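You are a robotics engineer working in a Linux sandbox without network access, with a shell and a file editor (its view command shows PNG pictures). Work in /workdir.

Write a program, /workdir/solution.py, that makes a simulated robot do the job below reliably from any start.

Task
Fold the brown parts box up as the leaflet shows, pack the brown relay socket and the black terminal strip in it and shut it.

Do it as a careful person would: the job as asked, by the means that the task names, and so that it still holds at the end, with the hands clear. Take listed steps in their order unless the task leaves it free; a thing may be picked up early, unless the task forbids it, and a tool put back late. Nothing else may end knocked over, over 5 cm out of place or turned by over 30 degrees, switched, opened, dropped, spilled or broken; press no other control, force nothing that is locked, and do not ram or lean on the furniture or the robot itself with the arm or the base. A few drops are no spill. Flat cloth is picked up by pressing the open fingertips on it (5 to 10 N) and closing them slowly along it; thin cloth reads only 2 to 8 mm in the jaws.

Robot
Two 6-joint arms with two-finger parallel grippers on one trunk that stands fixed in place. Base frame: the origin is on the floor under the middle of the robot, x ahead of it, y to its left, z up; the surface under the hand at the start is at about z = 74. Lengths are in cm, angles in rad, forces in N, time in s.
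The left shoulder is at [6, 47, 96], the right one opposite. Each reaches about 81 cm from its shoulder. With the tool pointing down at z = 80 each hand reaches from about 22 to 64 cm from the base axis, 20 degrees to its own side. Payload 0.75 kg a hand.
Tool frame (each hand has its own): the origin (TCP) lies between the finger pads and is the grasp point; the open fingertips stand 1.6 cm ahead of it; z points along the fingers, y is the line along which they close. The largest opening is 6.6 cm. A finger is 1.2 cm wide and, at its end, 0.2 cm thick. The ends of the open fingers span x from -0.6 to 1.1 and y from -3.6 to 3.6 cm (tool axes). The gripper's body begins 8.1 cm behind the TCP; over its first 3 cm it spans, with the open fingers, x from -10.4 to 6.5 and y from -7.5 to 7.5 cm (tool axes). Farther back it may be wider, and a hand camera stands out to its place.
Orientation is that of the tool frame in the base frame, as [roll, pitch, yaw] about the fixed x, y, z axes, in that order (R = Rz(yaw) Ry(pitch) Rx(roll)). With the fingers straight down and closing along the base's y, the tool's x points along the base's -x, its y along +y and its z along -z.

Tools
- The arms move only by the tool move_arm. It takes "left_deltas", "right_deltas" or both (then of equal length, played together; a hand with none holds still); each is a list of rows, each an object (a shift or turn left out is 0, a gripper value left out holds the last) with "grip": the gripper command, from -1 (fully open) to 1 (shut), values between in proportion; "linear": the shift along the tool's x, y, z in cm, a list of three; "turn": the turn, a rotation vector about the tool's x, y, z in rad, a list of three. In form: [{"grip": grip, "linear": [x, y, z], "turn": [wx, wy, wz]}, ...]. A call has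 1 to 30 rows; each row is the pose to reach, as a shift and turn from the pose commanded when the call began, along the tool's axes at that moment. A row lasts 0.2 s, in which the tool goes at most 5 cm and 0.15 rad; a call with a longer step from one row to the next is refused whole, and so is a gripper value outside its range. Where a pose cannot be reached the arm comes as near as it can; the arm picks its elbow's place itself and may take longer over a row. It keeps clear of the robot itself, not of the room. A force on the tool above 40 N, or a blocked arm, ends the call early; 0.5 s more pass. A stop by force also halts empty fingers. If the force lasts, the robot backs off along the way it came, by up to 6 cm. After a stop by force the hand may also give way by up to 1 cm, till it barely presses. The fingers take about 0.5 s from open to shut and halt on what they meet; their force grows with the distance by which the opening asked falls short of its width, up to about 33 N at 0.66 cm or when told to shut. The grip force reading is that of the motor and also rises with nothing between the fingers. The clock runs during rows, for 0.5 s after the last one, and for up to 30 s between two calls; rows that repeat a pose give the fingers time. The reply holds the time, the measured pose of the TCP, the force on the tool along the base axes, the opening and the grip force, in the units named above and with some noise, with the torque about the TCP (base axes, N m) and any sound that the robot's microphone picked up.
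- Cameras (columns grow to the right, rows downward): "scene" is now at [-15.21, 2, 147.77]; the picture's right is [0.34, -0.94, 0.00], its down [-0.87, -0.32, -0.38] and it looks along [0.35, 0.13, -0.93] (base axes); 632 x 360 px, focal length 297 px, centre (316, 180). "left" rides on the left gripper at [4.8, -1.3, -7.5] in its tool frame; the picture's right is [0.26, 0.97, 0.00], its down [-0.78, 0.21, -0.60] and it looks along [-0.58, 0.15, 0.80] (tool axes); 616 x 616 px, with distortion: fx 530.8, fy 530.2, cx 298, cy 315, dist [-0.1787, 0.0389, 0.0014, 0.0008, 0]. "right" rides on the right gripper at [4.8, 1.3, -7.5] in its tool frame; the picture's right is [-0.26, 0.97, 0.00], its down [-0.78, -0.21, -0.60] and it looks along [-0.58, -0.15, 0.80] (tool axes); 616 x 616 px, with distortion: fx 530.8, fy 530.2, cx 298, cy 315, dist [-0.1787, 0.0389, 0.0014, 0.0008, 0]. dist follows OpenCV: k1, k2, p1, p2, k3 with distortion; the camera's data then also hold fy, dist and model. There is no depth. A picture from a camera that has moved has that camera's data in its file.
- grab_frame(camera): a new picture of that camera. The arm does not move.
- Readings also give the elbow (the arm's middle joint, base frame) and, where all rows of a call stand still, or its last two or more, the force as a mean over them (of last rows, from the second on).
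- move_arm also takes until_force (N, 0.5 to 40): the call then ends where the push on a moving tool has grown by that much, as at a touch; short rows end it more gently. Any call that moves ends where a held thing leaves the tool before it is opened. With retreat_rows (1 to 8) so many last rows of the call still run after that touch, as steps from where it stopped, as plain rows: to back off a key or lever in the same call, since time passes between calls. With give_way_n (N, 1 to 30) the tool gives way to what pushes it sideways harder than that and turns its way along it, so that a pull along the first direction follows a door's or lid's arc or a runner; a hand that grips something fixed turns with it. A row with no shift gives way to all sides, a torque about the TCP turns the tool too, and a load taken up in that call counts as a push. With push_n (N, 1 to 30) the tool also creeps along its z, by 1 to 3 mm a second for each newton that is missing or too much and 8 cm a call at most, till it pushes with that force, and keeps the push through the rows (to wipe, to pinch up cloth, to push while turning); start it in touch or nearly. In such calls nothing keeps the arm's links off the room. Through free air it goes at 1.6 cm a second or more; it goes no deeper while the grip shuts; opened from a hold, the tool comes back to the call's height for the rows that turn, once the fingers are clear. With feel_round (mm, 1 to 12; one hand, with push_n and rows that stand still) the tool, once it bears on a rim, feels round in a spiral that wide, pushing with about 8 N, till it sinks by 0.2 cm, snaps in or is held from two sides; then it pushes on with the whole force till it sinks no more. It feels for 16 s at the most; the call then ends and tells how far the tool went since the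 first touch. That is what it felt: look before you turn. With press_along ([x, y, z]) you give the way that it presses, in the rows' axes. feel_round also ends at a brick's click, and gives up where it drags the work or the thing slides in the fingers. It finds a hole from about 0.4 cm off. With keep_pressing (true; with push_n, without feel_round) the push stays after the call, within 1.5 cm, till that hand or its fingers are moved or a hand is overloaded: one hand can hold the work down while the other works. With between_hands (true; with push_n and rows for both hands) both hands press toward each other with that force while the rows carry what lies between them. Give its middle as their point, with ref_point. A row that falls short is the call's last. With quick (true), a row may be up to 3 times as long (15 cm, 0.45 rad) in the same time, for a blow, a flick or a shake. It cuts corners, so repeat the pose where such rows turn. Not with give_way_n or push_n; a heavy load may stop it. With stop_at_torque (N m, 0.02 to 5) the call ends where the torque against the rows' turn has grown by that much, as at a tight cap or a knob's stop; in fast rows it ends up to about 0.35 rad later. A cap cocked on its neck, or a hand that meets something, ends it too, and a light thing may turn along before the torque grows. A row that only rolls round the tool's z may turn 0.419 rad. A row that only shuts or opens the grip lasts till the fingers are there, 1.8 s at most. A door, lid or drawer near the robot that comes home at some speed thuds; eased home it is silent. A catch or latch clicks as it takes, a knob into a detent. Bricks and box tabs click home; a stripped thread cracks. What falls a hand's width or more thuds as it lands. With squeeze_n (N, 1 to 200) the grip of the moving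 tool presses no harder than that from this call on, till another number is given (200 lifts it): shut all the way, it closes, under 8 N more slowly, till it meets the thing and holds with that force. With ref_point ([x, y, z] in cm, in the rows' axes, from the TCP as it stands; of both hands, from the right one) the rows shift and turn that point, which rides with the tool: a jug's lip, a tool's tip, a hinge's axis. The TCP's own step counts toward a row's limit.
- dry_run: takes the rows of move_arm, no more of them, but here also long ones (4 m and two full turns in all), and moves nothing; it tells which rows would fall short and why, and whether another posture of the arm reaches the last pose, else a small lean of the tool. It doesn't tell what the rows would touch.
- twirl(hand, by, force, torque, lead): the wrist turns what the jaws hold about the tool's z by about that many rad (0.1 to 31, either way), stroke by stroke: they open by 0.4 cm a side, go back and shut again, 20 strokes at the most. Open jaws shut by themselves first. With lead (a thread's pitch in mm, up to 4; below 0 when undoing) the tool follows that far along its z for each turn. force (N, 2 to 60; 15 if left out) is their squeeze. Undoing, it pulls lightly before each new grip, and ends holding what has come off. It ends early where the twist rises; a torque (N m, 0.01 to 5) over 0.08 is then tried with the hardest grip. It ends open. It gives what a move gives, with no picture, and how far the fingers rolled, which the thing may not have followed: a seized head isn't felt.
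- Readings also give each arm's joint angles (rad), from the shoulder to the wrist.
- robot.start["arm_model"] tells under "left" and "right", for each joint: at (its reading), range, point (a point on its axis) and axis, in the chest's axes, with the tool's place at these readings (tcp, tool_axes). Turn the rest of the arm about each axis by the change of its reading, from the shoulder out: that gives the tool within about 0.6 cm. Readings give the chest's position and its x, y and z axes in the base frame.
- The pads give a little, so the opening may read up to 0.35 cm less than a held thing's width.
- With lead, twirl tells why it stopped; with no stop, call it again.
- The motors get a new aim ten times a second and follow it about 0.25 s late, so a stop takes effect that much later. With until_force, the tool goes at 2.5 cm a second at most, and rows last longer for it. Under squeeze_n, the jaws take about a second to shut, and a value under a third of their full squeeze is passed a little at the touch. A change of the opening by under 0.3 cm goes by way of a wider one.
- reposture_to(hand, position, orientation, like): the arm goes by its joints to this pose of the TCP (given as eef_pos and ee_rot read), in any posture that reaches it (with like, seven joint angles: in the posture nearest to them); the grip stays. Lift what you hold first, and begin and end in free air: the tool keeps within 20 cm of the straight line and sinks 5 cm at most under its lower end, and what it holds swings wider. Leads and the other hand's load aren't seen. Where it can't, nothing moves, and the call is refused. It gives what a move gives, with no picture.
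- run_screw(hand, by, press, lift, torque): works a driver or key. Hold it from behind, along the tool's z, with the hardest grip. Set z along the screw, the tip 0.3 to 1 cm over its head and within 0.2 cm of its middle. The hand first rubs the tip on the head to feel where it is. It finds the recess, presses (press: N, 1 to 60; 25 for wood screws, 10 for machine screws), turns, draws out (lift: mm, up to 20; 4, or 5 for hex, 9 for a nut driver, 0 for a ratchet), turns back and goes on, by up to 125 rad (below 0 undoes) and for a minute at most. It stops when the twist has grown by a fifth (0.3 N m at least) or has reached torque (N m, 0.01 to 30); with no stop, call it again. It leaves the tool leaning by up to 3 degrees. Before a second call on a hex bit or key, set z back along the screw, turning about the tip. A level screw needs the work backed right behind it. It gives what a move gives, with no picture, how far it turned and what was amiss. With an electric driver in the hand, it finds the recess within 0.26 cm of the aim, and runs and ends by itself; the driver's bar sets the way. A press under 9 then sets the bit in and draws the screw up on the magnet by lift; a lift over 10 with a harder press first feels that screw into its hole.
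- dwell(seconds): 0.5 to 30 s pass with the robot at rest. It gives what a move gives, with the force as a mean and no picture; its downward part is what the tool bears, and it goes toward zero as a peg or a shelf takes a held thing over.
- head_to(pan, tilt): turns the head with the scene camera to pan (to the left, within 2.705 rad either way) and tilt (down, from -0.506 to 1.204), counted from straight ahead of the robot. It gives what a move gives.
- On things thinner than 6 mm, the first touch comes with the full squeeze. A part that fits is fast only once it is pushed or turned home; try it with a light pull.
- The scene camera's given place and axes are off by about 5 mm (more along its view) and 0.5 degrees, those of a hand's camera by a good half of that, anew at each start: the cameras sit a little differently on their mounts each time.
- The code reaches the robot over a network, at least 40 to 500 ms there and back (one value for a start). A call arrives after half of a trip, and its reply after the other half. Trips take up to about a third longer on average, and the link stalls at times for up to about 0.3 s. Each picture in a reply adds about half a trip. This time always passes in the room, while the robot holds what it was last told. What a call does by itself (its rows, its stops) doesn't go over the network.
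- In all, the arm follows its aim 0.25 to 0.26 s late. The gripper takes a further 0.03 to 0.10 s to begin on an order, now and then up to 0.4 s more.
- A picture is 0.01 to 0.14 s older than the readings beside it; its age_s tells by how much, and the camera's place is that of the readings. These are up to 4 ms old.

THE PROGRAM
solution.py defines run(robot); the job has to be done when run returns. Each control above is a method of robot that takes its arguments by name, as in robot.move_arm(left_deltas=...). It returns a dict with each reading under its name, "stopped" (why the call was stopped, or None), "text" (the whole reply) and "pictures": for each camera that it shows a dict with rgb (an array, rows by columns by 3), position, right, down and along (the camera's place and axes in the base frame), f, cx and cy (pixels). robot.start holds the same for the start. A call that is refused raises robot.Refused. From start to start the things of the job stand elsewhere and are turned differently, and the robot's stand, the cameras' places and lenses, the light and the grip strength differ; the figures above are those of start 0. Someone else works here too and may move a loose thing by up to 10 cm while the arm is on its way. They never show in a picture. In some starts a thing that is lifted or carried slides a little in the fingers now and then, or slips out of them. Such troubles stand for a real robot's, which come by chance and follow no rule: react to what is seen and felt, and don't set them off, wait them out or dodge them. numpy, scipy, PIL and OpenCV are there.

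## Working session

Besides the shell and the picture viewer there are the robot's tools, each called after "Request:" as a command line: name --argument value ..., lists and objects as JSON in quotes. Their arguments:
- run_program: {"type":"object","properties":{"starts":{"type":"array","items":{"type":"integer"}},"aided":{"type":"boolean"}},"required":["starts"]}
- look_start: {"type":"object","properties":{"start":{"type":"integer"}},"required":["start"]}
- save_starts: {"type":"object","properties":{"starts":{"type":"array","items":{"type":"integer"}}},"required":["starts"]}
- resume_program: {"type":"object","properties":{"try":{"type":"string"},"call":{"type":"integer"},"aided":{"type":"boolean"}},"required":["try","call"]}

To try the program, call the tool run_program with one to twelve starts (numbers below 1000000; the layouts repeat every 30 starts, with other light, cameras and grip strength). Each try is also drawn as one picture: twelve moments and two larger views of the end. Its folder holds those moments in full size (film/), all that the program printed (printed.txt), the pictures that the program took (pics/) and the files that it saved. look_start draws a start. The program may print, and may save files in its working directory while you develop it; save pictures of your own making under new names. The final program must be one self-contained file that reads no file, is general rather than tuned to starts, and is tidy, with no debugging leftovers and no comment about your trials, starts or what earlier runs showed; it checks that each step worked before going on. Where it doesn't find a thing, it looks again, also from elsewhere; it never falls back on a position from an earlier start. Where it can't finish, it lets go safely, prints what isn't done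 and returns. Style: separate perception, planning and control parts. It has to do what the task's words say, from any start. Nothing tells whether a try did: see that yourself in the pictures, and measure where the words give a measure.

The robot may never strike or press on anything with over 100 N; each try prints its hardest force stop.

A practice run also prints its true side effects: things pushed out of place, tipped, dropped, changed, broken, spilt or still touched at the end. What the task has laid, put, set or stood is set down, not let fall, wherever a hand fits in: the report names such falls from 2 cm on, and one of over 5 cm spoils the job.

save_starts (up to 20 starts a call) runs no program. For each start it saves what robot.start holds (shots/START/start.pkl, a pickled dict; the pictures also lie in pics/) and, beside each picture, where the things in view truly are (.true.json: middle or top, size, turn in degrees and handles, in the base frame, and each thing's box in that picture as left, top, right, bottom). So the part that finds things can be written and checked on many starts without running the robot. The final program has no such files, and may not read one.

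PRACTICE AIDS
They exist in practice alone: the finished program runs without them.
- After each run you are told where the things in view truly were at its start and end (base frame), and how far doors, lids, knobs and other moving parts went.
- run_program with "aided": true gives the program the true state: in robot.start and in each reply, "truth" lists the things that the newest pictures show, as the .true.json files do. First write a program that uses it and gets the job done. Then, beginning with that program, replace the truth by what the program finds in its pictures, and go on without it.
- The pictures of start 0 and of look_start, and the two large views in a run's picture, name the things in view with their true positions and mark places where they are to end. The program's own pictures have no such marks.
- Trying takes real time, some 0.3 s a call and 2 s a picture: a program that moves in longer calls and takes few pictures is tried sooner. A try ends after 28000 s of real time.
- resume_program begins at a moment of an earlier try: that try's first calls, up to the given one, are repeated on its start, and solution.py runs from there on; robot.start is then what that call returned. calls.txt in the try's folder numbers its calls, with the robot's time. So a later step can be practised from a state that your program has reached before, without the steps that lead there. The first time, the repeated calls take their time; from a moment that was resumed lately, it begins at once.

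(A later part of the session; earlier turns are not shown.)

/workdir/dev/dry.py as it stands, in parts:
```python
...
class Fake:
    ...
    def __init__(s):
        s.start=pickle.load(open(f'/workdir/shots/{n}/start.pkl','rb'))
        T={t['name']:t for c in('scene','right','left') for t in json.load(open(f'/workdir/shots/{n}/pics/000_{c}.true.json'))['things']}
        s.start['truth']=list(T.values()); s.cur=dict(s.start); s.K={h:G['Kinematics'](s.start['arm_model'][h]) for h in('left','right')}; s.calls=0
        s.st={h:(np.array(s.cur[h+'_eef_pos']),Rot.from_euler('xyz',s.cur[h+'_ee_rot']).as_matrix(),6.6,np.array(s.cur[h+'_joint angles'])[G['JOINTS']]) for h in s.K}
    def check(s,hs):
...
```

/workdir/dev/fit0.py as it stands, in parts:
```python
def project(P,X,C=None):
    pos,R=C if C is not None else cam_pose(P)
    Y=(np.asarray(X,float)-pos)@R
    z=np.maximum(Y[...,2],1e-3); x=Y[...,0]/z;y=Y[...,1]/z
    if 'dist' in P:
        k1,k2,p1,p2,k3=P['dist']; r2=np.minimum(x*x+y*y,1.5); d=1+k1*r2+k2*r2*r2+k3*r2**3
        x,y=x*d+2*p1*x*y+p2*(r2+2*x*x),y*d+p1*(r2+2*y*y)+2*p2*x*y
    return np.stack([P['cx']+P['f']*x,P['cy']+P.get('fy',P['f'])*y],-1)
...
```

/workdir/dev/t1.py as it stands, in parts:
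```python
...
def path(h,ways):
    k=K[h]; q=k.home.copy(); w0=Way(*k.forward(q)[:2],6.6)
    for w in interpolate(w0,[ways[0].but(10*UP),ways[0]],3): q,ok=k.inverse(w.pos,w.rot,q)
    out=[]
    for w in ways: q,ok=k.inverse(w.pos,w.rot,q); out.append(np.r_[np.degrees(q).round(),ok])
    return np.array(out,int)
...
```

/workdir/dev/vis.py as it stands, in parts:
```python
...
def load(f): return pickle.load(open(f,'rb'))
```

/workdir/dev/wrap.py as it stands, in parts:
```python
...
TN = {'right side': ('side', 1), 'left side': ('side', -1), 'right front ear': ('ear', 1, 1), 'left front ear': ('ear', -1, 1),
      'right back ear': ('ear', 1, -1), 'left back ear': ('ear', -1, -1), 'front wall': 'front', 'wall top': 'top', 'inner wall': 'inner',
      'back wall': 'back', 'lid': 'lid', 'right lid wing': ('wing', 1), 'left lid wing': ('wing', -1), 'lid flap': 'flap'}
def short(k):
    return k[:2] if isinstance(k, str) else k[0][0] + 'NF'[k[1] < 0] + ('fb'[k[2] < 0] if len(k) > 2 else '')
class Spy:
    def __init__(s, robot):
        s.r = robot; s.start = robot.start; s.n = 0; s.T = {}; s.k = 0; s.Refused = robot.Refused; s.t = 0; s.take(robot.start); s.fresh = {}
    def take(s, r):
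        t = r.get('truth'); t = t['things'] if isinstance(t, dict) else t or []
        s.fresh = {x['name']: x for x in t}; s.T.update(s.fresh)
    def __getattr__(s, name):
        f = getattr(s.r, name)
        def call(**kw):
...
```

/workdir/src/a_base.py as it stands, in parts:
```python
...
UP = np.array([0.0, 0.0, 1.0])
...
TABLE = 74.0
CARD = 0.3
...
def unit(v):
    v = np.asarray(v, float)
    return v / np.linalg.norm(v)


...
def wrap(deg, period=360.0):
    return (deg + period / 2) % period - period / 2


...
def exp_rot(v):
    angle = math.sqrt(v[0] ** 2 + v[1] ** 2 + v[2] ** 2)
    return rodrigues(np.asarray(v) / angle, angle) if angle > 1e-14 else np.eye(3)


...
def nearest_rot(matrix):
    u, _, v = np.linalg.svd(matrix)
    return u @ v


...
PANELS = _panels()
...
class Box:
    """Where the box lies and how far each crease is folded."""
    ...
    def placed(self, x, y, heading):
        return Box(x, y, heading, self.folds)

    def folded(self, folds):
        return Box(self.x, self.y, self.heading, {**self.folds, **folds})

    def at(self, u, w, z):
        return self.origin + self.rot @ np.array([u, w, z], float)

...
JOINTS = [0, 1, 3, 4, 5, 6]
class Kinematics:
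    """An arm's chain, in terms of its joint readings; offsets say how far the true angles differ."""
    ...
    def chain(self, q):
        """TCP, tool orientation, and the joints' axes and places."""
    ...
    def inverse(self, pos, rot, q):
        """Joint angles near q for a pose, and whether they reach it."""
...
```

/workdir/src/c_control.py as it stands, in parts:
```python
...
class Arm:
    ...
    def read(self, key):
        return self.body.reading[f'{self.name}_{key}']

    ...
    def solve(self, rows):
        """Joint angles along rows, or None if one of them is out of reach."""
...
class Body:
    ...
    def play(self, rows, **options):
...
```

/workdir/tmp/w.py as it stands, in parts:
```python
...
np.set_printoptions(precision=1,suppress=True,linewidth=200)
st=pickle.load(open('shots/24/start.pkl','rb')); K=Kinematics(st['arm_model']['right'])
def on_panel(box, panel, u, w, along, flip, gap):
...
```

View /workdir/tmp/s.png

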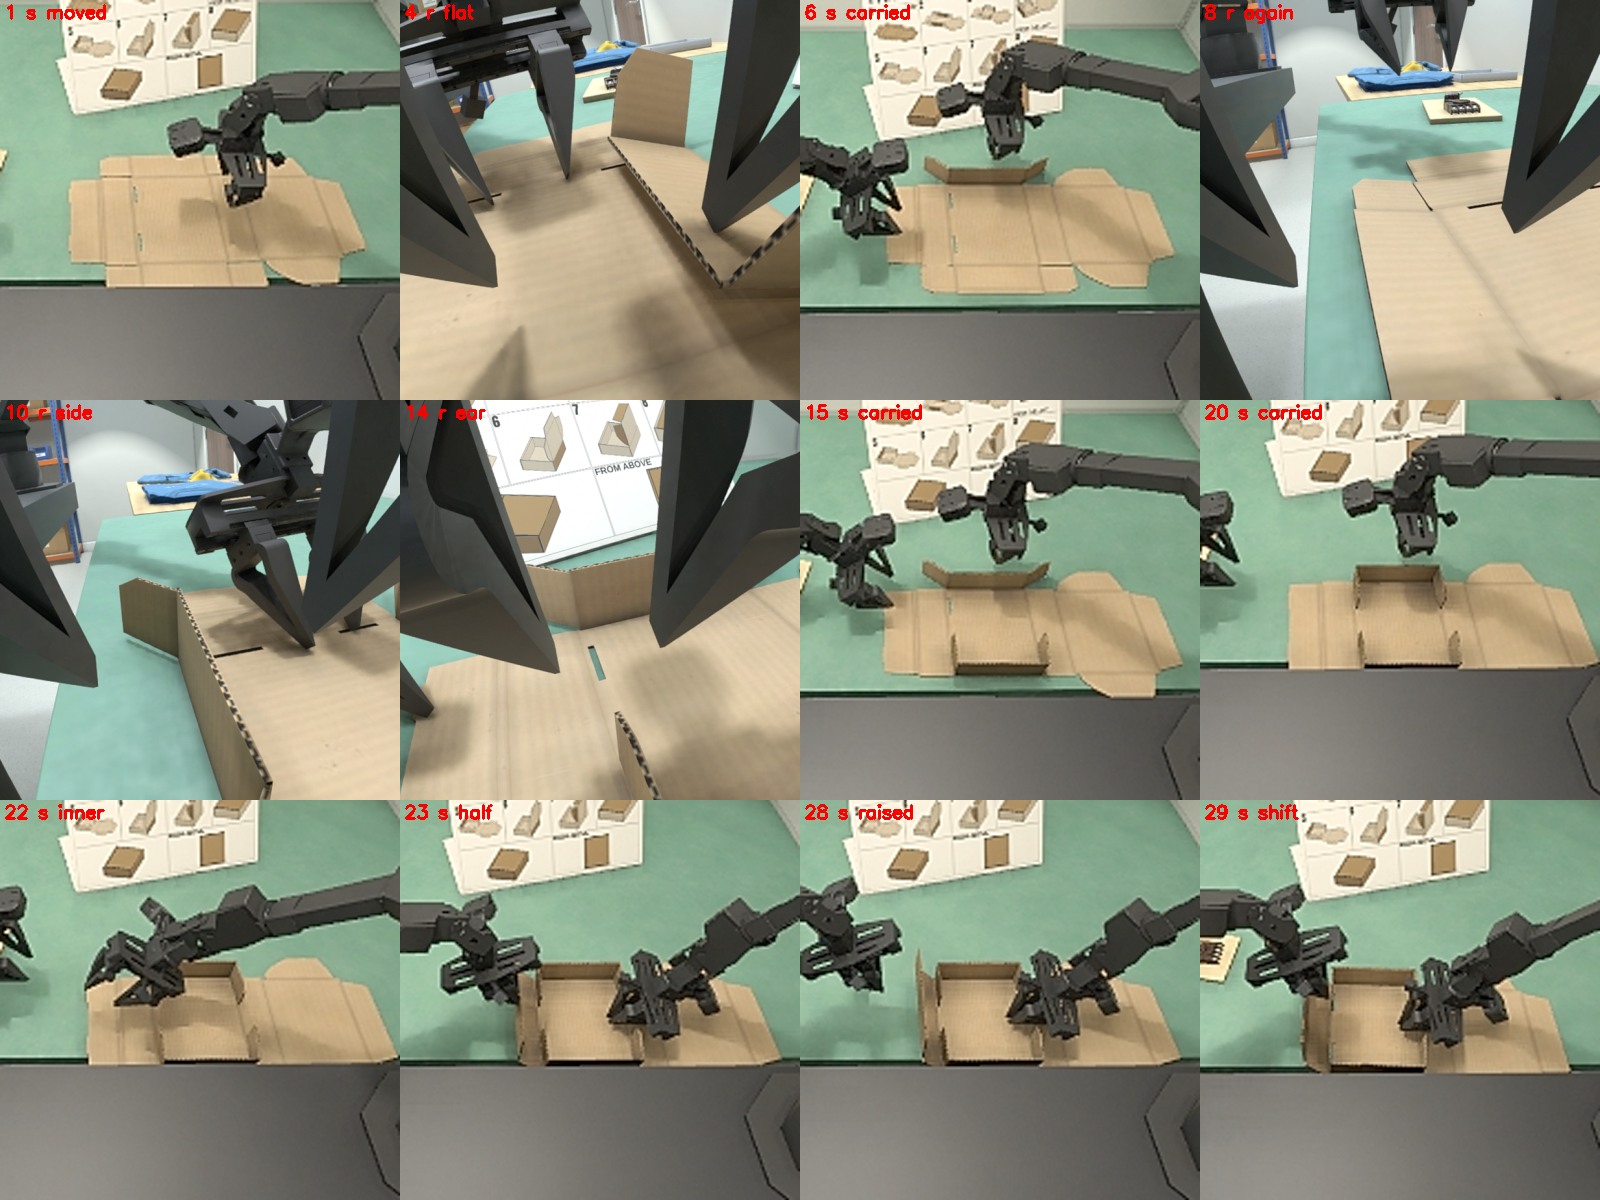

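```bash
cd /workdir; cat > tmp/col.py <<'E'
import sys,pickle,json
exec(open('src/a_base.py').read()); sys.path.insert(0,'dev'); from vis import project
np.set_printoptions(precision=2,suppress=True,linewidth=200)
rows=[]
for n in range(30):
    st=pickle.load(open(f'shots/{n}/start.pkl','rb'))
    T={t['name']:t for c in('scene','right','left') for t in json.load(open(f'shots/{n}/pics/000_{c}.true.json'))['things']}
    t=T['brown parts box']; b=Box(t['centre'][0],t['centre'][1],t['yaw']-90)
    for cam in ('scene','right','left'):
        P=st['pictures'][cam]; im=cv2.GaussianBlur(P['rgb'].astype(np.float32),(0,0),1); R,G,B=im.transpose(2,0,1)
        a=(R-G)/(R+G+20); c=(G-B)/(G+B+20)
        def samp(X):
            uv=project(P,X).round().astype(int); ok=(uv>=0).all(1)&(uv[:,0]<im.shape[1])&(uv[:,1]<im.shape[0])&(((X-P['position'])@P['along'])>5); uv=uv[ok]; return a[uv[:,1],uv[:,0]],c[uv[:,1],uv[:,0]],G[uv[:,1],uv[:,0]]
        X=np.array([b.at(u,w,.3) for u in np.arange(-24,10,1.) for w in np.arange(-6,6,1.)]); A,C,V=samp(X); k=(A>0.02)&(V>70)
        card=[np.median(A[k]),np.median(C[k]),np.median(V[k])] if k.sum()>30 else [np.nan]*3
        k=(a<-0.07)&(G>60); tab=[np.median(a[k]),np.median(c[k]),np.median(G[k])]
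        k=(G<70)&(G>25)&(abs(a)<0.06); dark=[np.median(a[k]),np.median(c[k]),np.median(G[k])]
        bd=[x for x in T.values() if 'board' in x['name']][0]; X=np.array([[bd['centre'][0]+i,bd['centre'][1]+j,75] for i in np.arange(-4,4,.5) for j in np.arange(-4,4,.5)]); A,C,V=samp(X); k=(A>-0.03)&(V>120)
        bo=[np.median(A[k]),np.median(C[k]),np.median(V[k])] if k.sum()>30 else [np.nan]*3
        rows.append([cam=='scene']+card+tab+dark+bo)
rows=np.array(rows,float); np.set_printoptions(precision=3)
for s in (1,0):
    r=rows[rows[:,0]==s][:,1:]; print('scene' if s else 'hand','card a c V | table | dark | board'); print(np.nanpercentile(r,[0,10,50,90,100],axis=0))
    print('card-dark',np.nanpercentile(r[:,0:2]-r[:,6:8],[0,50,100],axis=0).T, 'table-dark',np.nanpercentile(r[:,3:5]-r[:,6:8],[0,50,100],axis=0).T)
print([ (k,{a:b for a,b in v.items() if a not in('name','box')}) for k,v in T.items() if 'parts box ' not in k])
E
python3 tmp/col.py; cat dev/lay.py
```

```text
import json,numpy as np,cv2,pickle
names=set()
ims=[]
for n in range(30):
    T={t['name']:t for c in('scene','right','left') for t in json.load(open(f'/workdir/shots/{n}/pics/000_{c}.true.json'))['things']}
    names|={k for k in T if not k.startswith('brown parts box')}
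    S=3.0; im=np.full((270,360,3),255,np.uint8)
    px=lambda p:(int(180-S*p[1]),int(270-S*p[0]))
    cv2.line(im,px((17.5,60)),px((17.5,-60)),(0,0,0),1)
    for x in range(20,90,10): cv2.line(im,px((x,60)),px((x,-60)),(230,230,230),1)
    for y in range(-50,60,10): cv2.line(im,px((17.5,y)),px((90,y)),(230,230,230) if y else (180,180,180),1)
    for k,t in T.items():
        if 'size' not in t or 'centre' not in t: continue
        a=np.radians(t['yaw']); R=np.array([[np.cos(a),-np.sin(a)],[np.sin(a),np.cos(a)]]); c=np.array(t['centre'][:2])
        if k=='brown parts box':
            H=[(19.45,9),(13.3,9),(13.3,14.8),(-13.3,14.8),(-13.3,9),(-19,13.45),(-25,13.45),(-27,8.5),(-32.1,7.1)]; H=H+[(u,-w) for u,w in H[::-1]]
            P=[c+R@[w,-u] for u,w in H]
        else: P=[c+R@(np.array(s)*t['size'][:2])/2 for s in((1,1),(1,-1),(-1,-1),(-1,1))]
        cv2.polylines(im,[np.array([px(p) for p in P])],True,(200,0,0) if 'box' in k else (0,0,200),1)
    cv2.putText(im,str(n),(3,16),0,0.6,(0,0,0),2); ims.append(im)
    lf=[(k,t['centre'],t['yaw'],t['size']) for k,t in T.items() if 'leaf' in k]
    if n<3: print(lf)
print(names)
cv2.imwrite('/workdir/tmp/s.png',np.vstack([np.hstack(ims[i:i+5]) for i in range(0,30,5)]))Traceback (most recent call last):
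  File "/workdir/tmp/col.py", line 18, in <module>
    bd=[x for x in T.values() if 'board' in x['name']][0]; X=np.array([[bd['centre'][0]+i,bd['centre'][1]+j,75] for i in np.arange(-4,4,.5) for j in np.arange(-4,4,.5)]); A,C,V=samp(X); k=(A>-0.03)&(V>120)
       ~~~~~~~~~~~~~~~~~~~~~~~~~~~~~~~~~~~~~~~~~~~~~~~^^^
IndexError: list index out of range
```

```bash
cd /workdir; python3 - <<'E'
import json
for n in (0,6):
  T={t['name']:t for c in('scene','right','left') for t in json.load(open(f'shots/{n}/pics/000_{c}.true.json'))['things']}
  print([ (k,{a:b for a,b in v.items() if a not in('name','box')}) for k,v in T.items() if 'parts box ' not in k])
E
```

```text
[('brown parts box', {'centre': [29.7, -1.3, 74.1], 'size': [18.3, 15.3, 0.3], 'yaw': 155.0, 'tilt': 0, 'foot_top_z': [74.0, 74.3]}), ('brown relay socket', {'centre': [28.6, 37.4, 75.9], 'size': [4.7, 5.4, 1.8], 'yaw': 48.0, 'tilt': 0, 'foot_top_z': [75.0, 76.7]}), ('black terminal strip', {'centre': [35.5, 29.6, 75.9], 'size': [5.0, 3.5, 1.8], 'yaw': 123.0, 'tilt': 0, 'foot_top_z': [75.0, 76.8]}), ('order board', {'centre': [32.3, 33.4, 74.5], 'size': [11.0, 21.0, 1.0], 'yaw': 43.0, 'tilt': 0, 'foot_top_z': [74.0, 75.0]})]
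[('brown parts box', {'centre': [43.2, -24.5, 74.1], 'size': [18.3, 15.3, 0.3], 'yaw': -165.0, 'tilt': 0, 'foot_top_z': [74.0, 74.3]}), ('brown relay socket', {'centre': [39.6, 6.3, 75.9], 'size': [4.7, 5.4, 1.8], 'yaw': 136.0, 'tilt': 0, 'foot_top_z': [75.0, 76.7]}), ('black terminal strip', {'centre': [47.7, 12.9, 75.9], 'size': [5.0, 3.5, 1.8], 'yaw': -149.0, 'tilt': 0, 'foot_top_z': [75.0, 76.8]}), ('order board', {'centre': [43.8, 9.9, 74.5], 'size': [11.0, 21.0, 1.0], 'yaw': 131.0, 'tilt': 0, 'foot_top_z': [74.0, 75.0]})]
```

```bash
cd /workdir; sed -i "s/bd=\[x for x in T.values() if 'board' in x\['name'\]\]\[0\]/bd=T.get('order board',{'centre':[0,300]})/; s/^print(\[ (k.*//" tmp/col.py; python3 tmp/col.py
```

```text
scene card a c V | table | dark | board
[[  0.044   0.109 109.213  -0.187   0.045 109.487  -0.04   -0.024  45.456   0.027   0.102 123.612]
 [  0.053   0.115 125.284  -0.172   0.056 121.635  -0.026  -0.011  48.219   0.03    0.113 146.566]
 [  0.081   0.141 143.457  -0.145   0.084 139.2     0.      0.015  50.05    0.052   0.142 172.633]
 [  0.099   0.173 163.138  -0.131   0.113 167.016   0.02    0.043  53.834   0.071   0.165 204.755]
 [  0.106   0.185 197.794  -0.122   0.127 179.906   0.026   0.051  54.903   0.077   0.175 225.313]]
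card-dark [[0.075 0.08  0.085]
 [0.112 0.129 0.136]] table-dark [[-0.153 -0.147 -0.137]
 [ 0.058  0.069  0.077]]
hand card a c V | table | dark | board
[[  0.037   0.11  108.383  -0.213  -0.13  104.132  -0.05    0.015  27.123   0.016   0.1   130.308]
 [  0.058   0.12  115.083  -0.167   0.057 126.417  -0.028   0.036  28.184   0.03    0.111 155.881]
 [  0.083   0.146 138.04   -0.146   0.085 152.849  -0.009   0.06   32.527   0.046   0.13  181.564]
 [  0.103   0.173 166.79   -0.12    0.112 176.018   0.012   0.092  38.396   0.074   0.161 219.601]
 [  0.117   0.183 178.235  -0.106   0.126 194.086   0.042   0.101  42.315   0.087   0.167 234.008]]
card-dark [[0.071 0.084 0.096]
 [0.071 0.086 0.093]] table-dark [[-0.221 -0.134 -0.118]
 [-0.18   0.022  0.036]]
```

```bash
cd /workdir; cat > src/b_perception.py <<'E'


# ======================================================================
# Perception
# ======================================================================

def warmth(rgb):
    return (rgb[..., 0] - rgb[..., 2]) / (rgb[..., 0] + rgb[..., 2] + 20)


def redness(rgb):
    return (rgb[..., 0] - rgb[..., 1]) / (rgb[..., 0] + rgb[..., 1] + 20)


def is_card(rgb):
    return warmth(rgb) > 0.09


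def is_table(rgb):
    return redness(rgb) < -0.075


def white_balance(rgb):
    """Gains that give the green table its true colour."""
    rgb = rgb.astype(np.float32)
    table = rgb[(redness(rgb) < -0.08) & (rgb[..., 1] > rgb[..., 2]) & (rgb[..., 1] > 60) & (rgb[..., 1] < 245)]
    if len(table) < 2000:
        return None
    return np.float32([0.728, 1.0, 0.862]) / np.median(table / table[:, 1:2], axis=0)


class View:
    """A picture and the place of its camera. kin and joints are those of the arm that carries it."""

    def __init__(self, camera, picture, gains, kin=None, joints=None):
        self.camera, self.kin, self.joints = camera, kin, joints
        self.rgb = cv2.GaussianBlur(picture['rgb'].astype(np.float32) * gains, (0, 0), 1.0 if kin else 0.5)
        self.focal = np.array([picture['f'], picture.get('fy', picture['f'])])
        self.centre = np.array([picture['cx'], picture['cy']])
        self.dist = picture.get('dist', np.zeros(5))
        axes = np.column_stack([picture['right'], picture['down'], picture['along']])
        self.reported = self.pos, self.rot = np.array(picture['position'], float), nearest_rot(axes)

    def correct(self, errors):
        """Place the camera, given how it sits on its mount (6 numbers) and its arm's joint offsets (6)."""
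        pos, rot = self.reported
        if self.kin:
            read, true = self.kin.chain(self.joints), self.kin.chain(self.joints + errors[6:])
            spin = true[1] @ read[1].T
            pos, rot = true[0] + spin @ (pos - read[0]), spin @ rot
        self.pos, self.rot = pos + rot @ errors[:3], rot @ exp_rot(errors[3:6])
        return self

    def project(self, points):
        local = (points - self.pos) @ self.rot
        x, y = np.moveaxis(np.clip(local[..., :2] / np.maximum(local[..., 2:], 0.1), -5, 5), -1, 0)
        k1, k2, p1, p2, _ = self.dist
        r2 = np.minimum(x * x + y * y, 1.5)
        radial = 1 + k1 * r2 + k2 * r2 * r2
        bent = [x * radial + 2 * p1 * x * y + p2 * (r2 + 2 * x * x), y * radial + p1 * (r2 + 2 * y * y) + 2 * p2 * x * y]
        return np.stack(bent, -1) * self.focal + self.centre

    def colours(self, pixels):
        """The picture's colours at these pixels; black outside it."""
        flat = pixels.reshape(len(pixels), -1, 2).astype(np.float32)
        return cv2.remap(self.rgb, flat, None, cv2.INTER_LINEAR).reshape(pixels.shape[:-1] + (3,))

    def plan(self, corner, size, scale, z):
        """The picture laid on the level z: rows along x, columns along y, from corner on."""
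        x, y = np.meshgrid(*[c + np.arange(int(s * scale)) / scale for c, s in zip(corner, size)], indexing='ij')
        return self.colours(self.project(np.stack([x, y, np.full_like(x, z)], -1)))

    def cast(self, points, z):
        """Where the level z lies behind these points, as seen from the camera."""
        rays = points - self.pos
        return (self.pos + rays * (z - self.pos[2]) / rays[..., 2:])[..., :2]


class Outline:
    """The panels' edges in short straight pieces, in flat coordinates."""

    def __init__(self):
        self.names, self.bounds, pieces = list(PANELS), [], []
        for index, name in enumerate(self.names):
            corners = np.array([(u, w, 0.0) for u, w in PANELS[name][3]])
            normals = []
            for a, b in zip(corners, np.roll(corners, -1, axis=0)):
                out = unit(np.cross(b - a, UP))
                normals.append(out * np.sign(out @ (a - corners.mean(axis=0))))
                count = math.ceil(np.linalg.norm(b - a) / 1.8)
                pieces += [(index, a + (k + 0.5) / count * (b - a), (b - a) / count / 2, normals[-1]) for k in range(count)]
            self.bounds.append((np.array(normals), np.sum(np.array(normals) * corners, axis=1)))
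        self.panel, self.middle, self.half, self.out = (np.array(column) for column in zip(*pieces))

    def borne_by(self, crease):
        """The pieces that move with a crease."""
        names = {crease}
        for name, (parent, *_) in PANELS.items():
            if parent in names:
                names.add(name)
        return np.flatnonzero(np.isin(self.panel, [self.names.index(name) for name in names]))

    def frames(self, box):
        frames = box.frames()
        return [np.array([frames[name][k] for name in self.names]) for k in (0, 1)]

    def first_hit(self, frames, eye, points, own):
        """How far behind each point its line of sight meets another panel (negative: before it)."""
        length = np.linalg.norm(points - eye, axis=1)
        rays, nearest = (points - eye) / length[:, None], np.full(len(points), np.inf)
        for index, (rot, shift, (normals, limits)) in enumerate(zip(*frames, self.bounds)):
            start, local = (eye - shift) @ rot, rays @ rot
            depth = -start[2] / np.where(np.abs(local[:, 2]) < 1e-6, 1e-6, local[:, 2])
            hit = np.all((start + depth[:, None] * local) @ normals.T < limits, axis=1) & (depth > 0) & (own != index)
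            nearest = np.where(hit, np.minimum(nearest, depth), nearest)
        return nearest - length


OUTLINE = Outline()


class Edges:
    """The pieces of outline that a view should show, and what it does show within reach (cm) of each."""

    STEPS = np.arange(-21, 22)

    def __init__(self, view, box, reach, pieces=None):
        self.view = view
        frames = OUTLINE.frames(box)
        pieces = np.arange(len(OUTLINE.panel)) if pieces is None else pieces
        panel = OUTLINE.panel[pieces]
        rot = frames[0][panel]
        point, half, out = (np.einsum('nij,nj->ni', rot, v[pieces]) for v in (OUTLINE.middle, OUTLINE.half, OUTLINE.out))
        point = point + frames[1][panel]
        across = np.cross(half, point - view.pos)
        length = np.linalg.norm(across, axis=1) / np.linalg.norm(point - view.pos, axis=1)
        across *= (np.sign(np.sum(across * out, axis=1)) / np.linalg.norm(across, axis=1))[:, None]
        beside = OUTLINE.first_hit(frames, view.pos, point + 0.7 * across, panel)
        rim = np.isinf(beside)
        face = CARD / 2 * np.sign(np.sum(across * rot[:, :, 2], axis=1)) * rim
        point = point + face[:, None] * rot[:, :, 2]
        depth = (point - view.pos) @ view.rot[:, 2]
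        pixel = view.project(point)
        shown = ((OUTLINE.first_hit(frames, view.pos, point, panel) > -0.6) & (beside > 1.2) & (length > 0.2) & (depth > 4)
                 & np.all((pixel > 0) & (pixel < view.rgb.shape[1::-1]), axis=1))
        self.panel, self.rim, self.length = panel[shown], rim[shown], length[shown]
        self.flat = (OUTLINE.middle[pieces] + face[:, None] * UP)[shown]
        self.grain = depth[shown] / view.focal[0]
        self.found, self.support = np.zeros(shown.sum(), bool), np.zeros(shown.sum())
        self.planes = np.zeros((shown.sum(), 3))
        if shown.any():
            self.search(point[shown], half[shown], across[shown], reach)

    def search(self, point, half, across, reach):
        view, step = self.view, np.maximum(self.grain / 2, reach / 16)
        line = view.project(point[:, None] + np.linspace(-0.8, 0.8, 6)[:, None] * half[:, None])
        way = view.project(point + step[:, None] * across) - view.project(point)
        rgb = view.colours(line[:, :, None] + self.STEPS[:, None] * way[:, None, None])
        card, table, rgb = is_card(rgb).mean(axis=1) > 0.6, is_table(rgb).mean(axis=1) > 0.8, rgb.mean(axis=1)
        inside, before, after, outside = np.s_[:, :-10], np.s_[:, 3:-7], np.s_[:, 7:-3], np.s_[:, 10:]
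        brown, light = rgb[..., 0] - rgb[..., 2], rgb.sum(axis=2)
        behind = table[outside] | (~card[outside] & (rgb[outside][..., 2] > rgb[inside][..., 0]))
        rim = (brown[before] - brown[after]) / (light[inside] + 30) / 0.06 * behind
        seam = np.abs(light[before] - light[after]) / (light[before] + light[after] + 30) / 0.06 * card[outside]
        offset = self.STEPS[5:-5] * step[:, None]
        strength = np.maximum(np.where(self.rim[:, None], rim, seam) * card[inside], 0)
        best = np.argmax(strength * np.exp(-(offset / reach) ** 2), axis=1)[:, None]
        near = np.clip(best + np.arange(-2, 3), 0, offset.shape[1] - 1)
        weight = np.take_along_axis(strength, near, 1) ** 3 + 1e-9
        offset = np.sum(np.take_along_axis(offset, near, 1) * weight, axis=1) / weight.sum(axis=1)
        strength = np.minimum(np.take_along_axis(strength, best, 1)[:, 0], 1)
        self.found = (strength > 0.45) & (np.abs(offset) < reach) & (self.rim | (reach < 1))
        planes = np.cross(half, point + offset[:, None] * across - view.pos)
        self.planes = planes / np.linalg.norm(planes, axis=1)[:, None] @ view.rot
        against = np.where(self.rim, np.maximum(table[:, 15], 0.5 * card[:, 27]), np.maximum(table[:, 15], 0.3 * card[:, 21]))
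        agree = strength * np.exp(-(offset / reach) ** 2) * np.where(self.rim, 1.0, 0.7) * self.found
        self.support = self.length * np.where(self.found, agree, -against)

    def misses(self, frames):
        """How far (cm) each found piece lies from the edge in the picture."""
        panel = self.panel[self.found]
        point = np.einsum('nij,nj->ni', frames[0][panel], self.flat[self.found]) + frames[1][panel]
        return np.sum((point - self.view.pos) @ self.view.rot * self.planes[self.found], axis=1)

    def noise(self):
        return (np.where(self.rim, 0.07, 0.25) + 0.4 * self.grain)[self.found]


def adjust(model, spread, views, reaches):
    """The parameters (and their uncertainty) that lay the outline on the views' edges.

    model(x) returns the box and may move the views' cameras; spread is how far x may lie from zero.
    """
    x = np.zeros(len(spread))
    for reach in reaches:
        box = model(x)
        edges = [Edges(view, box, reach) for view in views]
        noise = np.concatenate([e.noise() for e in edges])

        def misses(x):
            frames = OUTLINE.frames(model(x))
            return np.concatenate([e.misses(frames) for e in edges])

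        miss = misses(x)
        slope = np.column_stack([(misses(x + nudge) - miss) / 0.01 for nudge in np.diag(0.01 * spread)])
        move = np.zeros(len(x))
        for share in (0.7, 0.5, 0.35, 0.25, 0.25):
            weight = 1 / (noise * (1 + ((miss + slope @ move) / (share * reach + noise)) ** 2)) ** 2
            normal = slope.T * weight @ slope + np.eye(len(x))
            move = -np.linalg.solve(normal, slope.T @ (weight * miss) + x / spread)
        x = x + move * spread
    return x, spread * np.sqrt(np.diag(np.linalg.inv(normal)))


def agreement(box, views):
    """The share of the outline in sight that the views bear out, and its length (cm)."""
    support = np.concatenate([Edges(view, box, 0.6).support for view in views])
    length = 2 * np.abs(support).sum()
    return 2 * support.clip(0).sum() / (length + 1e-6), length


def sweep(box, views, ranges):
    """The box with some creases set to the angles, within their ranges, that the views bear out best."""
    pieces = np.unique(np.concatenate([OUTLINE.borne_by(name) for name in ranges]))
    grid = np.meshgrid(*[np.arange(low, high + 0.1, step) for low, high, step in ranges.values()])
    trials = [box.folded(dict(zip(ranges, angles))) for angles in np.reshape(grid, (len(ranges), -1)).T]
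    return max(trials, key=lambda trial: sum(Edges(view, trial, 0.5, pieces).support.sum() for view in views))


def fit(box, views, play):
    """The box moved and bent a little to match the views; play: crease -> how far it may be off."""
    def model(x):
        folds = {name: box.folds[name] + change for name, change in zip(play, x[3:])}
        return box.placed(box.x + x[0], box.y + x[1], box.heading + x[2]).folded(folds)

    return model(adjust(model, np.array([1.0, 1.0, 4.0, *play.values()]), views, (1.6, 0.8, 0.5, 0.4))[0])


def locate(box, view, reach, headings):
    """The place within reach (cm), and the heading, at which the box's shadow covers most brown and least green."""
    scale, extent = 1.5, 45
    corner = np.array([box.x, box.y]) - reach - extent
    rgb = view.plan(corner, [2 * (reach + extent)] * 2, scale, TABLE)
    brown = np.float32(is_card(rgb)) - 1.5 * np.float32(is_table(rgb))
    found = []
    for heading in headings:
        shape = np.zeros([int(2 * extent * scale)] * 2, np.uint8)
        for name, (rot, shift) in box.placed(box.x, box.y, heading).frames().items():
            corners = view.cast(np.array([(u, w, 0) for u, w in PANELS[name][3]]) @ rot.T + shift, TABLE)
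            cv2.fillConvexPoly(shape, np.int32((corners - corner - reach)[:, ::-1] * scale * 16), 1, shift=4)
        shape = cv2.GaussianBlur(np.float32(shape), (0, 0), 0.7)
        fringe = cv2.dilate(shape, np.ones((7, 7), np.uint8)) - shape
        match = cv2.matchTemplate(brown, shape - 0.5 * fringe, cv2.TM_CCORR)
        shift = np.array(np.unravel_index(np.argmax(match), match.shape)) / scale - reach
        found.append((match.max(), box.x + shift[0], box.y + shift[1], heading))
    return box.placed(*max(found)[1:])


class Eyes:
    """The three cameras, with what is known of their errors."""

    SPREAD = {'scene': np.r_[0.5, 0.5, 0.9, np.radians([0.5] * 3)],
              'left': np.r_[[0.25] * 3, np.radians([0.3] * 3 + [2.5] * 6)],
              'right': np.r_[[0.25] * 3, np.radians([0.3] * 3 + [2.5] * 6)]}

    def __init__(self):
        self.errors = {camera: np.zeros(len(spread)) for camera, spread in self.SPREAD.items()}
        self.gains = {}

    def view(self, camera, picture, kin=None, joints=None):
        if self.gains.get(camera) is None:
            self.gains[camera] = white_balance(picture['rgb'])
        gains = np.ones(3, np.float32) if self.gains[camera] is None else self.gains[camera]
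        return View(camera, picture, gains, kin, joints).correct(self.errors[camera])

    def calibrate(self, box, views):
        """Find the cameras' and the joints' errors from views of the flat blank; returns its place."""
        spread = np.concatenate([[1.5, 1.5, 2.0], *self.SPREAD.values()])
        cuts = 3 + np.cumsum([0] + [len(s) for s in self.SPREAD.values()])

        def model(x):
            self.errors = {camera: x[a:b] for camera, a, b in zip(self.SPREAD, cuts, cuts[1:])}
            for view in views:
                view.correct(self.errors[view.camera])
            return box.placed(box.x + x[0], box.y + x[1], box.heading + x[2])

        return model(adjust(model, spread, views, (5.0, 3.5, 2.0, 1.0, 0.5, 0.3, 0.3))[0])
E
cat > dev/pt.py <<'E'
import sys,glob,pickle,json,time
for f in ('src/a_base.py','src/b_perception.py'): exec(open('/workdir/'+f).read())
exec(open('/workdir/dev/wrap.py').read().split('class Spy')[0])
def load(f): return pickle.load(open(f,'rb'))
def mkview(eyes,D,st):
    cam=D['cam']
    if cam=='scene': return eyes.view(cam,D['pic'])
    K=Kinematics(st['arm_model'][cam]); rd=D['read']
    q=K.inverse(np.array(rd[cam+'_eef_pos']),Rotation.from_euler('xyz',rd[cam+'_ee_rot']).as_matrix(),np.array(rd[cam+'_joint angles'])[JOINTS])[0]
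    return eyes.view(cam,D['pic'],K,q)
def tbox(T):
    t=T['brown parts box']; b=Box(t['centre'][0],t['centre'][1],wrap(t['yaw']-90))
    for n,x in T.items():
        if n[16:] in TN: b.folds[TN[n[16:]]]=x['now']
    return b
def draw(view,box,reach=0.6,S=500,crop=True):
    im=np.clip(view.rgb,0,255).astype(np.uint8); k=1; o=np.zeros(2)
    if view.camera=='scene':
        c=view.project(box.at(-6,0,3)).astype(int); o=np.array([np.clip(c[0]-100,0,432),np.clip(c[1]-100,0,160)]); im=im[o[1]:o[1]+200,o[0]:o[0]+200]
    k=S/im.shape[0]; im=cv2.resize(im,(S,S),interpolation=cv2.INTER_CUBIC)
    e=Edges(view,box,reach); fr=OUTLINE.frames(box); P=np.einsum('nij,nj->ni',fr[0][e.panel],e.flat)+fr[1][e.panel]
    for p,f,r,s in zip((view.project(P)-o+.5)*k,e.found,e.rim,e.support):
        cv2.circle(im,tuple(int(v*4) for v in p),8,(0,0,255) if f and r else (0,255,255) if f else (255,0,0) if s<0 else (255,255,255),-1,cv2.LINE_AA,2)
    return im if view.camera=='scene' else np.rot90(im,2).copy()
def montage(ims,n=3,tags=None):
    ims=list(ims)
    for im,t in zip(ims,tags or []): cv2.putText(im,str(t),(4,18),0,0.6,(255,0,0),2)
    while len(ims)%n: ims.append(ims[0]*0)
    cv2.imwrite('/workdir/tmp/s.png',np.vstack([np.hstack(ims[i:i+n]) for i in range(0,len(ims),n)])[...,::-1])
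E
cat > tmp/t1.py <<'E'
exec(open('/workdir/dev/pt.py').read())
for n in range(30):
    st=load(f'shots/{n}/start.pkl'); T={t['name']:t for c in('scene','right','left') for t in json.load(open(f'shots/{n}/pics/000_{c}.true.json'))['things']}
    tb=tbox(T); eyes=Eyes(); v=eyes.view('scene',st['pictures']['scene']); t=time.time()
    b=locate(Box(40,-10,0),v,35,np.arange(-180,180,4)); b0=b; b=fit(b,[v],{})
    print(n,f'{b0.x-b.x:.1f} {b0.y-b.y:.1f} {b0.heading-b.heading:.1f} | {b.x-tb.x:.1f} {b.y-tb.y:.1f} {wrap(b.heading-tb.heading):.1f}',np.array(agreement(b,[v])),f'{time.time()-t:.1f}s',end='\n' if n%2 else '     ')
for n in (24,27,9):
    st=load(f'shots/{n}/start.pkl'); Ds=[load(f) for f in sorted(glob.glob(f'runs/014_start{n}/p0*.pkl'))]; eyes=Eyes(); V=[mkview(eyes,D,st) for D in Ds]
    tb=tbox(Ds[-1]['all']); b=fit(locate(Box(40,-10,0),V[-1],35,np.arange(-180,180,4)),V[-1:],{}); t=time.time(); b=eyes.calibrate(b,V)
    print(n,f'{b.x-tb.x:.2f} {b.y-tb.y:.2f} {wrap(b.heading-tb.heading):.1f} {time.time()-t:.1f}s',np.array([agreement(b,[v])[0] for v in V]))
    for c,e in eyes.errors.items(): print(c,e[:3],np.degrees(e[3:6]),np.degrees(e[6:]))
    pickle.dump((eyes.errors,eyes.gains),open(f'tmp/eyes{n}.pkl','wb'))
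E
python3 tmp/t1.py
```

```text
0 0.2 0.2 -1.2 | -0.3 0.1 0.2 [ 0.99 83.15] 0.5s     1 0.4 0.3 -1.1 | -0.3 0.1 0.1 [  0.99 127.98] 0.5s
2 0.2 -0.3 -1.5 | 1.5 0.1 -0.5 [ 0.99 84.91] 0.5s     3 0.2 0.1 0.3 | -0.8 0.4 0.7 [  0.99 107.89] 0.5s
4 -0.1 -0.0 1.4 | -0.3 0.6 -0.4 [ 0.99 86.23] 0.5s     5 0.3 0.1 -0.5 | 0.1 -1.3 -0.5 [  0.98 120.3 ] 0.5s
6 0.6 -0.2 -1.8 | 1.2 0.3 0.8 [  0.98 124.18] 0.5s     7 -0.2 0.1 0.5 | 0.4 -0.5 0.5 [  0.99 136.65] 0.5s
8 0.1 -0.2 1.1 | -0.7 -0.2 -0.1 [ 0.98 81.81] 0.5s     9 0.4 -0.3 -0.6 | 1.5 -0.6 0.6 [  0.99 123.55] 0.5s
10 0.4 -0.0 0.6 | 0.4 -0.1 0.4 [ 0.99 89.68] 0.5s     11 -0.1 0.1 0.6 | -0.7 1.7 -0.6 [  0.98 104.81] 0.5s
12 -0.2 -0.0 -0.8 | -0.0 -0.4 -0.2 [ 0.98 78.17] 0.5s     13 -0.1 0.1 0.7 | 0.7 0.6 -0.7 [  1.   141.92] 0.5s
14 -0.0 -0.1 -1.3 | -0.2 0.2 0.3 [  0.99 141.36] 0.5s     15 0.2 0.2 -0.7 | 0.0 0.0 -0.3 [ 0.99 88.97] 0.5s
16 -0.1 -0.2 0.4 | 0.1 0.2 -0.4 [  0.99 121.31] 0.5s     17 0.3 -0.0 1.1 | 0.2 -0.6 -0.1 [ 0.99 96.73] 0.5s
18 -0.3 -0.4 1.2 | 0.2 0.7 -0.2 [ 0.99 96.83] 0.5s     19 -0.0 0.4 -1.6 | -0.4 0.3 -0.4 [  0.98 103.06] 0.5s
20 -0.1 0.2 -0.9 | 0.6 -0.5 -0.1 [  1.   135.38] 0.5s     21 0.4 0.1 -1.3 | 0.2 0.3 0.3 [  0.98 129.98] 0.5s
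22 -0.4 -0.2 0.9 | -0.9 0.3 0.1 [ 1.   89.02] 0.5s     23 0.1 0.1 -1.5 | 1.0 0.0 0.5 [  0.97 113.21] 0.5s
24 0.0 -0.2 -0.6 | -0.2 -0.1 0.6 [  1.   138.03] 0.5s     25 0.1 -0.3 -0.2 | -0.8 -1.0 0.2 [  0.98 129.75] 0.5s
26 0.4 0.0 0.1 | 0.6 0.9 -0.1 [  0.99 139.49] 0.5s     27 0.1 -0.0 1.7 | -0.4 0.3 0.3 [  0.99 142.52] 0.6s
28 0.2 -0.2 0.6 | -0.0 0.5 0.4 [  0.99 113.54] 0.5s     29 0.3 -0.1 -1.5 | 1.4 0.2 -0.5 [ 0.98 98.43] 0.5s
24 0.71 -0.15 0.1 2.6s [0.98 0.98 0.95 0.97 0.92 1.   0.98 0.99 0.96 0.97 0.95 0.81 0.76 0.91 0.86 0.96 0.97 0.94 0.96 0.99]
scene [ 0.27 -0.1   1.21] [0.34 0.24 0.4 ] []
left [ 0.09 -0.1   0.03] [ 0.11 -0.13 -0.15] [ 0.58  0.33 -0.6  -1.28 -1.83  1.5 ]
right [-0.04 -0.14 -0.24] [0.01 0.15 0.11] [-0.6  -0.29  0.63  1.66 -2.48  0.68]
27 0.08 -0.04 0.8 3.9s [0.98 0.96 0.88 0.97 0.91 0.97 0.98 0.99 0.98 0.98 0.96 0.88 0.81 0.97 0.96 0.99 1.   0.98 0.96 0.99]
scene [ 0.23  0.18 -0.03] [ 0.34 -0.02 -0.38] []
left [ 0.    0.2  -0.09] [ 0.16  0.01 -0.08] [-0.98 -0.34  0.57  2.06 -0.2   4.18]
right [ 0.08 -0.11 -0.05] [-0.23  0.01 -0.01] [ 0.49  0.03  0.18 -0.83 -0.71  0.  ]
9 -0.18 0.02 0.1 4.7s [0.98 0.93 0.96 0.97 0.9  0.92 0.99 0.98 0.96 0.98 0.95 0.88 0.81 0.98 0.9  0.99 0.96 0.96 0.95 0.99]
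scene [-0.03  0.73  0.06] [-0.37 -0.28  0.43] []
left [ 0.08  0.23 -0.02] [-0.26 -0.09 -0.01] [-0.6  -0.25  0.24  1.81  0.66 -2.71]
right [0.28 0.   0.06] [ 0.15  0.02 -0.06] [-0.79 -0.1   0.02  2.13  0.7  -1.85]
```

```bash
cd /workdir; cat > tmp/t2.py <<'E'
exec(open('/workdir/dev/pt.py').read())
st=load('shots/24/start.pkl'); eyes=Eyes(); eyes.errors,eyes.gains=load('tmp/eyes24.pkl'); rng=np.random.default_rng(0)
ims=[];tags=[]
for run,ids in [a.split(':') for a in sys.argv[1:]]:
  for i in eval(f'[{ids}]'.replace('r(','*range(')):
    D=load(glob.glob(f'runs/{run}_start24/p{i:03d}.pkl')[0]); v=mkview(eyes,D,st); tb=tbox(D['all']); t=time.time()
    bent=[k for k,a in tb.folds.items() if abs(a)>4]
    b=tb.placed(tb.x+0.7+rng.normal()*.5,tb.y+rng.normal()*.5,tb.heading+rng.normal()*1.5).folded({k:tb.folds[k]+rng.normal()*4 for k in bent})
    b=fit(b,[v],{k:6 for k in bent})
    print(run,i,D['cam'][0],D['tag'],f'{b.x-tb.x:.2f} {b.y-tb.y:.2f} {wrap(b.heading-tb.heading):.1f}',np.array(agreement(b,[v])),' '.join(f'{short(k)}{tb.folds[k]:.0f}{b.folds[k]-tb.folds[k]:+.0f}' for k in bent),f'{time.time()-t:.2f}s')
    ims.append(draw(v,b,S=400)); tags.append(f'{run}/{i}')
montage(ims[:16],4,tags)
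E
python3 tmp/t2.py "036:1,3,5,6,8,10,12,14,15,17,19,20,22,28,29" "046:38,39,42" "049:43,45,47,49,50,52" "050:55,58,60"
```

```text
036 1 s moved 0.64 -0.16 -0.1 [ 0.98 88.79]  0.06s
036 3 r again 0.40 -0.39 0.3 [ 0.88 27.85] sF14+0 0.06s
036 5 r side 0.43 -0.57 0.3 [ 0.95 55.63] sF95-0 eFf-40+1 eFb-35-9 0.07s
036 6 s carried 0.61 -0.17 -0.4 [  0.97 151.39] sF93+1 eFf-40+0 eFb-35-0 0.08s
036 8 r again 0.37 -0.38 0.5 [ 0.97 42.98] sN11+1 sF93+1 eFf-40+4 eFb-35+0 0.06s
036 10 r side 0.39 -0.34 0.3 [ 0.94 62.57] sN94+0 eNf-38+1 eNb-35-1 sF93+7 eFf-40+0 eFb-35+1 0.08s
036 12 r ear 0.47 -0.13 0.4 [ 0.98 30.46] sN88+3 eNf-38+6 eNb85-2 sF93+1 eFf-40+5 eFb-35-0 0.06s
036 14 r ear 0.49 -0.00 -0.2 [ 0.82 39.17] sN85+10 eNf88+4 eNb84+5 sF93+0 eFf-40+0 eFb-35+12 0.07s
036 15 s carried 0.66 -0.15 -0.4 [  0.98 176.11] sN85-2 eNf88+4 eNb84-0 sF92+1 eFf-40-0 eFb-35-1 0.09s
036 17 r ear 0.58 -0.13 -1.1 [ 0.72 17.38] sN85-1 eNf88+6 eNb84+5 sF88+0 eFf-40-9 eFb86+3 0.07s
036 19 r ear 0.82 -0.12 1.0 [ 0.89 24.51] sN85+7 eNf88-5 eNb84-3 sF88+1 eFf92+0 eFb86+8 0.07s
036 20 s carried 1.36 -0.14 -1.7 [  0.98 125.83] sN85-6 eNf88-0 eNb84-2 sF92+8 eFf92+4 eFb86-4 0.08s
036 22 s inner 1.33 -0.10 -1.5 [  0.99 107.  ] to5-3 in6-4 sN85-6 eNf88+2 eNb84-1 sF92+7 eFf92-2 eFb85-3 0.09s
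036 28 s raised 1.32 -0.11 -0.7 [  0.87 166.8 ] fr51-1 to31+2 in10-8 sN85-6 eNf88+0 eNb84-2 sF92+8 eFf92+0 eFb85+6 0.10s
036 29 s shift 1.21 -0.12 -0.5 [  0.89 134.38] fr48-7 to30+8 in10+3 sN85+1 eNf88+0 eNb84-1 sF92+7 eFf91+3 eFb85-3 0.09s
046 38 s carried 0.74 -0.16 -0.5 [  0.96 144.16] fr90-2 to81-2 in100-4 sN90-3 eNf90-6 eNb84+1 sF91+1 eFf90-0 eFb83-0 0.08s
046 39 s tilted 1.18 0.46 2.2 [  0.85 126.88] fr90+14 to81+5 in100+5 sN90-1 eNf90-1 eNb84+1 sF91-3 eFf90-8 eFb83-7 0.09s
046 42 s back 0.64 -0.12 -0.1 [  0.99 194.51] fr90-1 to94-3 in85-2 ba46+2 li31-2 sN90-2 eNf91-4 eNb87-2 sF90-0 eFf91+5 eFb87-0 0.11s
049 43 s round 0.57 -0.13 -0.5 [  0.99 183.75] fr90-1 to94+1 in85-6 ba45+1 li31-1 fl-28+3 sN90-3 wN149-0 eNf91+2 eNb87+3 sF90+0 eFf91-5 eFb87+5 0.11s
049 45 s round 0.63 -0.09 -0.1 [  0.95 219.12] fr90-0 to94+5 in85+2 ba35+1 li32-1 fl-24+1 sN90-3 wN89-4 eNf91-4 eNb86-4 sF90+1 wF150+2 eFf90+5 eFb86-1 0.12s
049 47 s round 0.62 -0.03 -0.2 [  0.93 222.88] fr90+1 to94+6 in85+1 ba21+0 li34-1 fl98-1 sN90-2 wN89-4 eNf91-4 eNb85+1 sF90+1 wF89+2 eFf90+5 eFb84+9 0.11s
049 49 s behind 0.67 -0.05 -0.3 [  0.94 205.75] fr90-0 to94+1 in85-2 ba26-2 li30+2 fl54-2 sN90-4 wN89-3 eNf91+3 eNb85+1 sF90+2 wF89-2 eFf90+5 eFb84-1 0.11s
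049 50 s up 0.60 -0.08 -0.1 [  0.94 206.57] fr90+0 to94+7 in85-5 ba84+1 li39-1 fl54-2 sN90-16 wN89-3 eNf91+3 eNb89-7 sF90+2 wF89-2 eFf90+6 eFb89+1 0.12s
049 52 s 62 0.62 -0.21 -0.8 [  0.99 147.32] fr90-0 to94+4 in85+2 ba90+1 li55-1 fl54-0 sN90-6 wN89-2 eNf91+3 eNb90-3 sF90+8 wF89-3 eFf90-2 eFb90-6 0.10s
050 55 s out 0.65 0.01 0.0 [  0.95 195.04] fr90+1 to94-1 in85-7 ba87-0 li87+0 fl92+0 sN90-10 wN88-15 eNf91-3 eNb89-6 sF90-1 wF88-3 eFf90-3 eFb89+6 0.11s
050 58 s right off 0.64 -0.18 0.2 [  0.99 153.53] fr90-2 to94-12 in85+0 ba90+1 li93-9 fl87-1 sN90-5 wN88-14 eNf91-5 eNb90-3 sF90+0 wF88-4 eFf90+2 eFb90-3 0.10s
050 60 s later 0.67 -0.04 0.3 [  0.95 182.65] fr90-0 to94+4 in85+3 ba88-0 li94-6 fl86-1 sN90-7 wN88-2 eNf91-3 eNb90-3 sF90-0 wF88-2 eFf90+5 eFb90-7 0.10s
```

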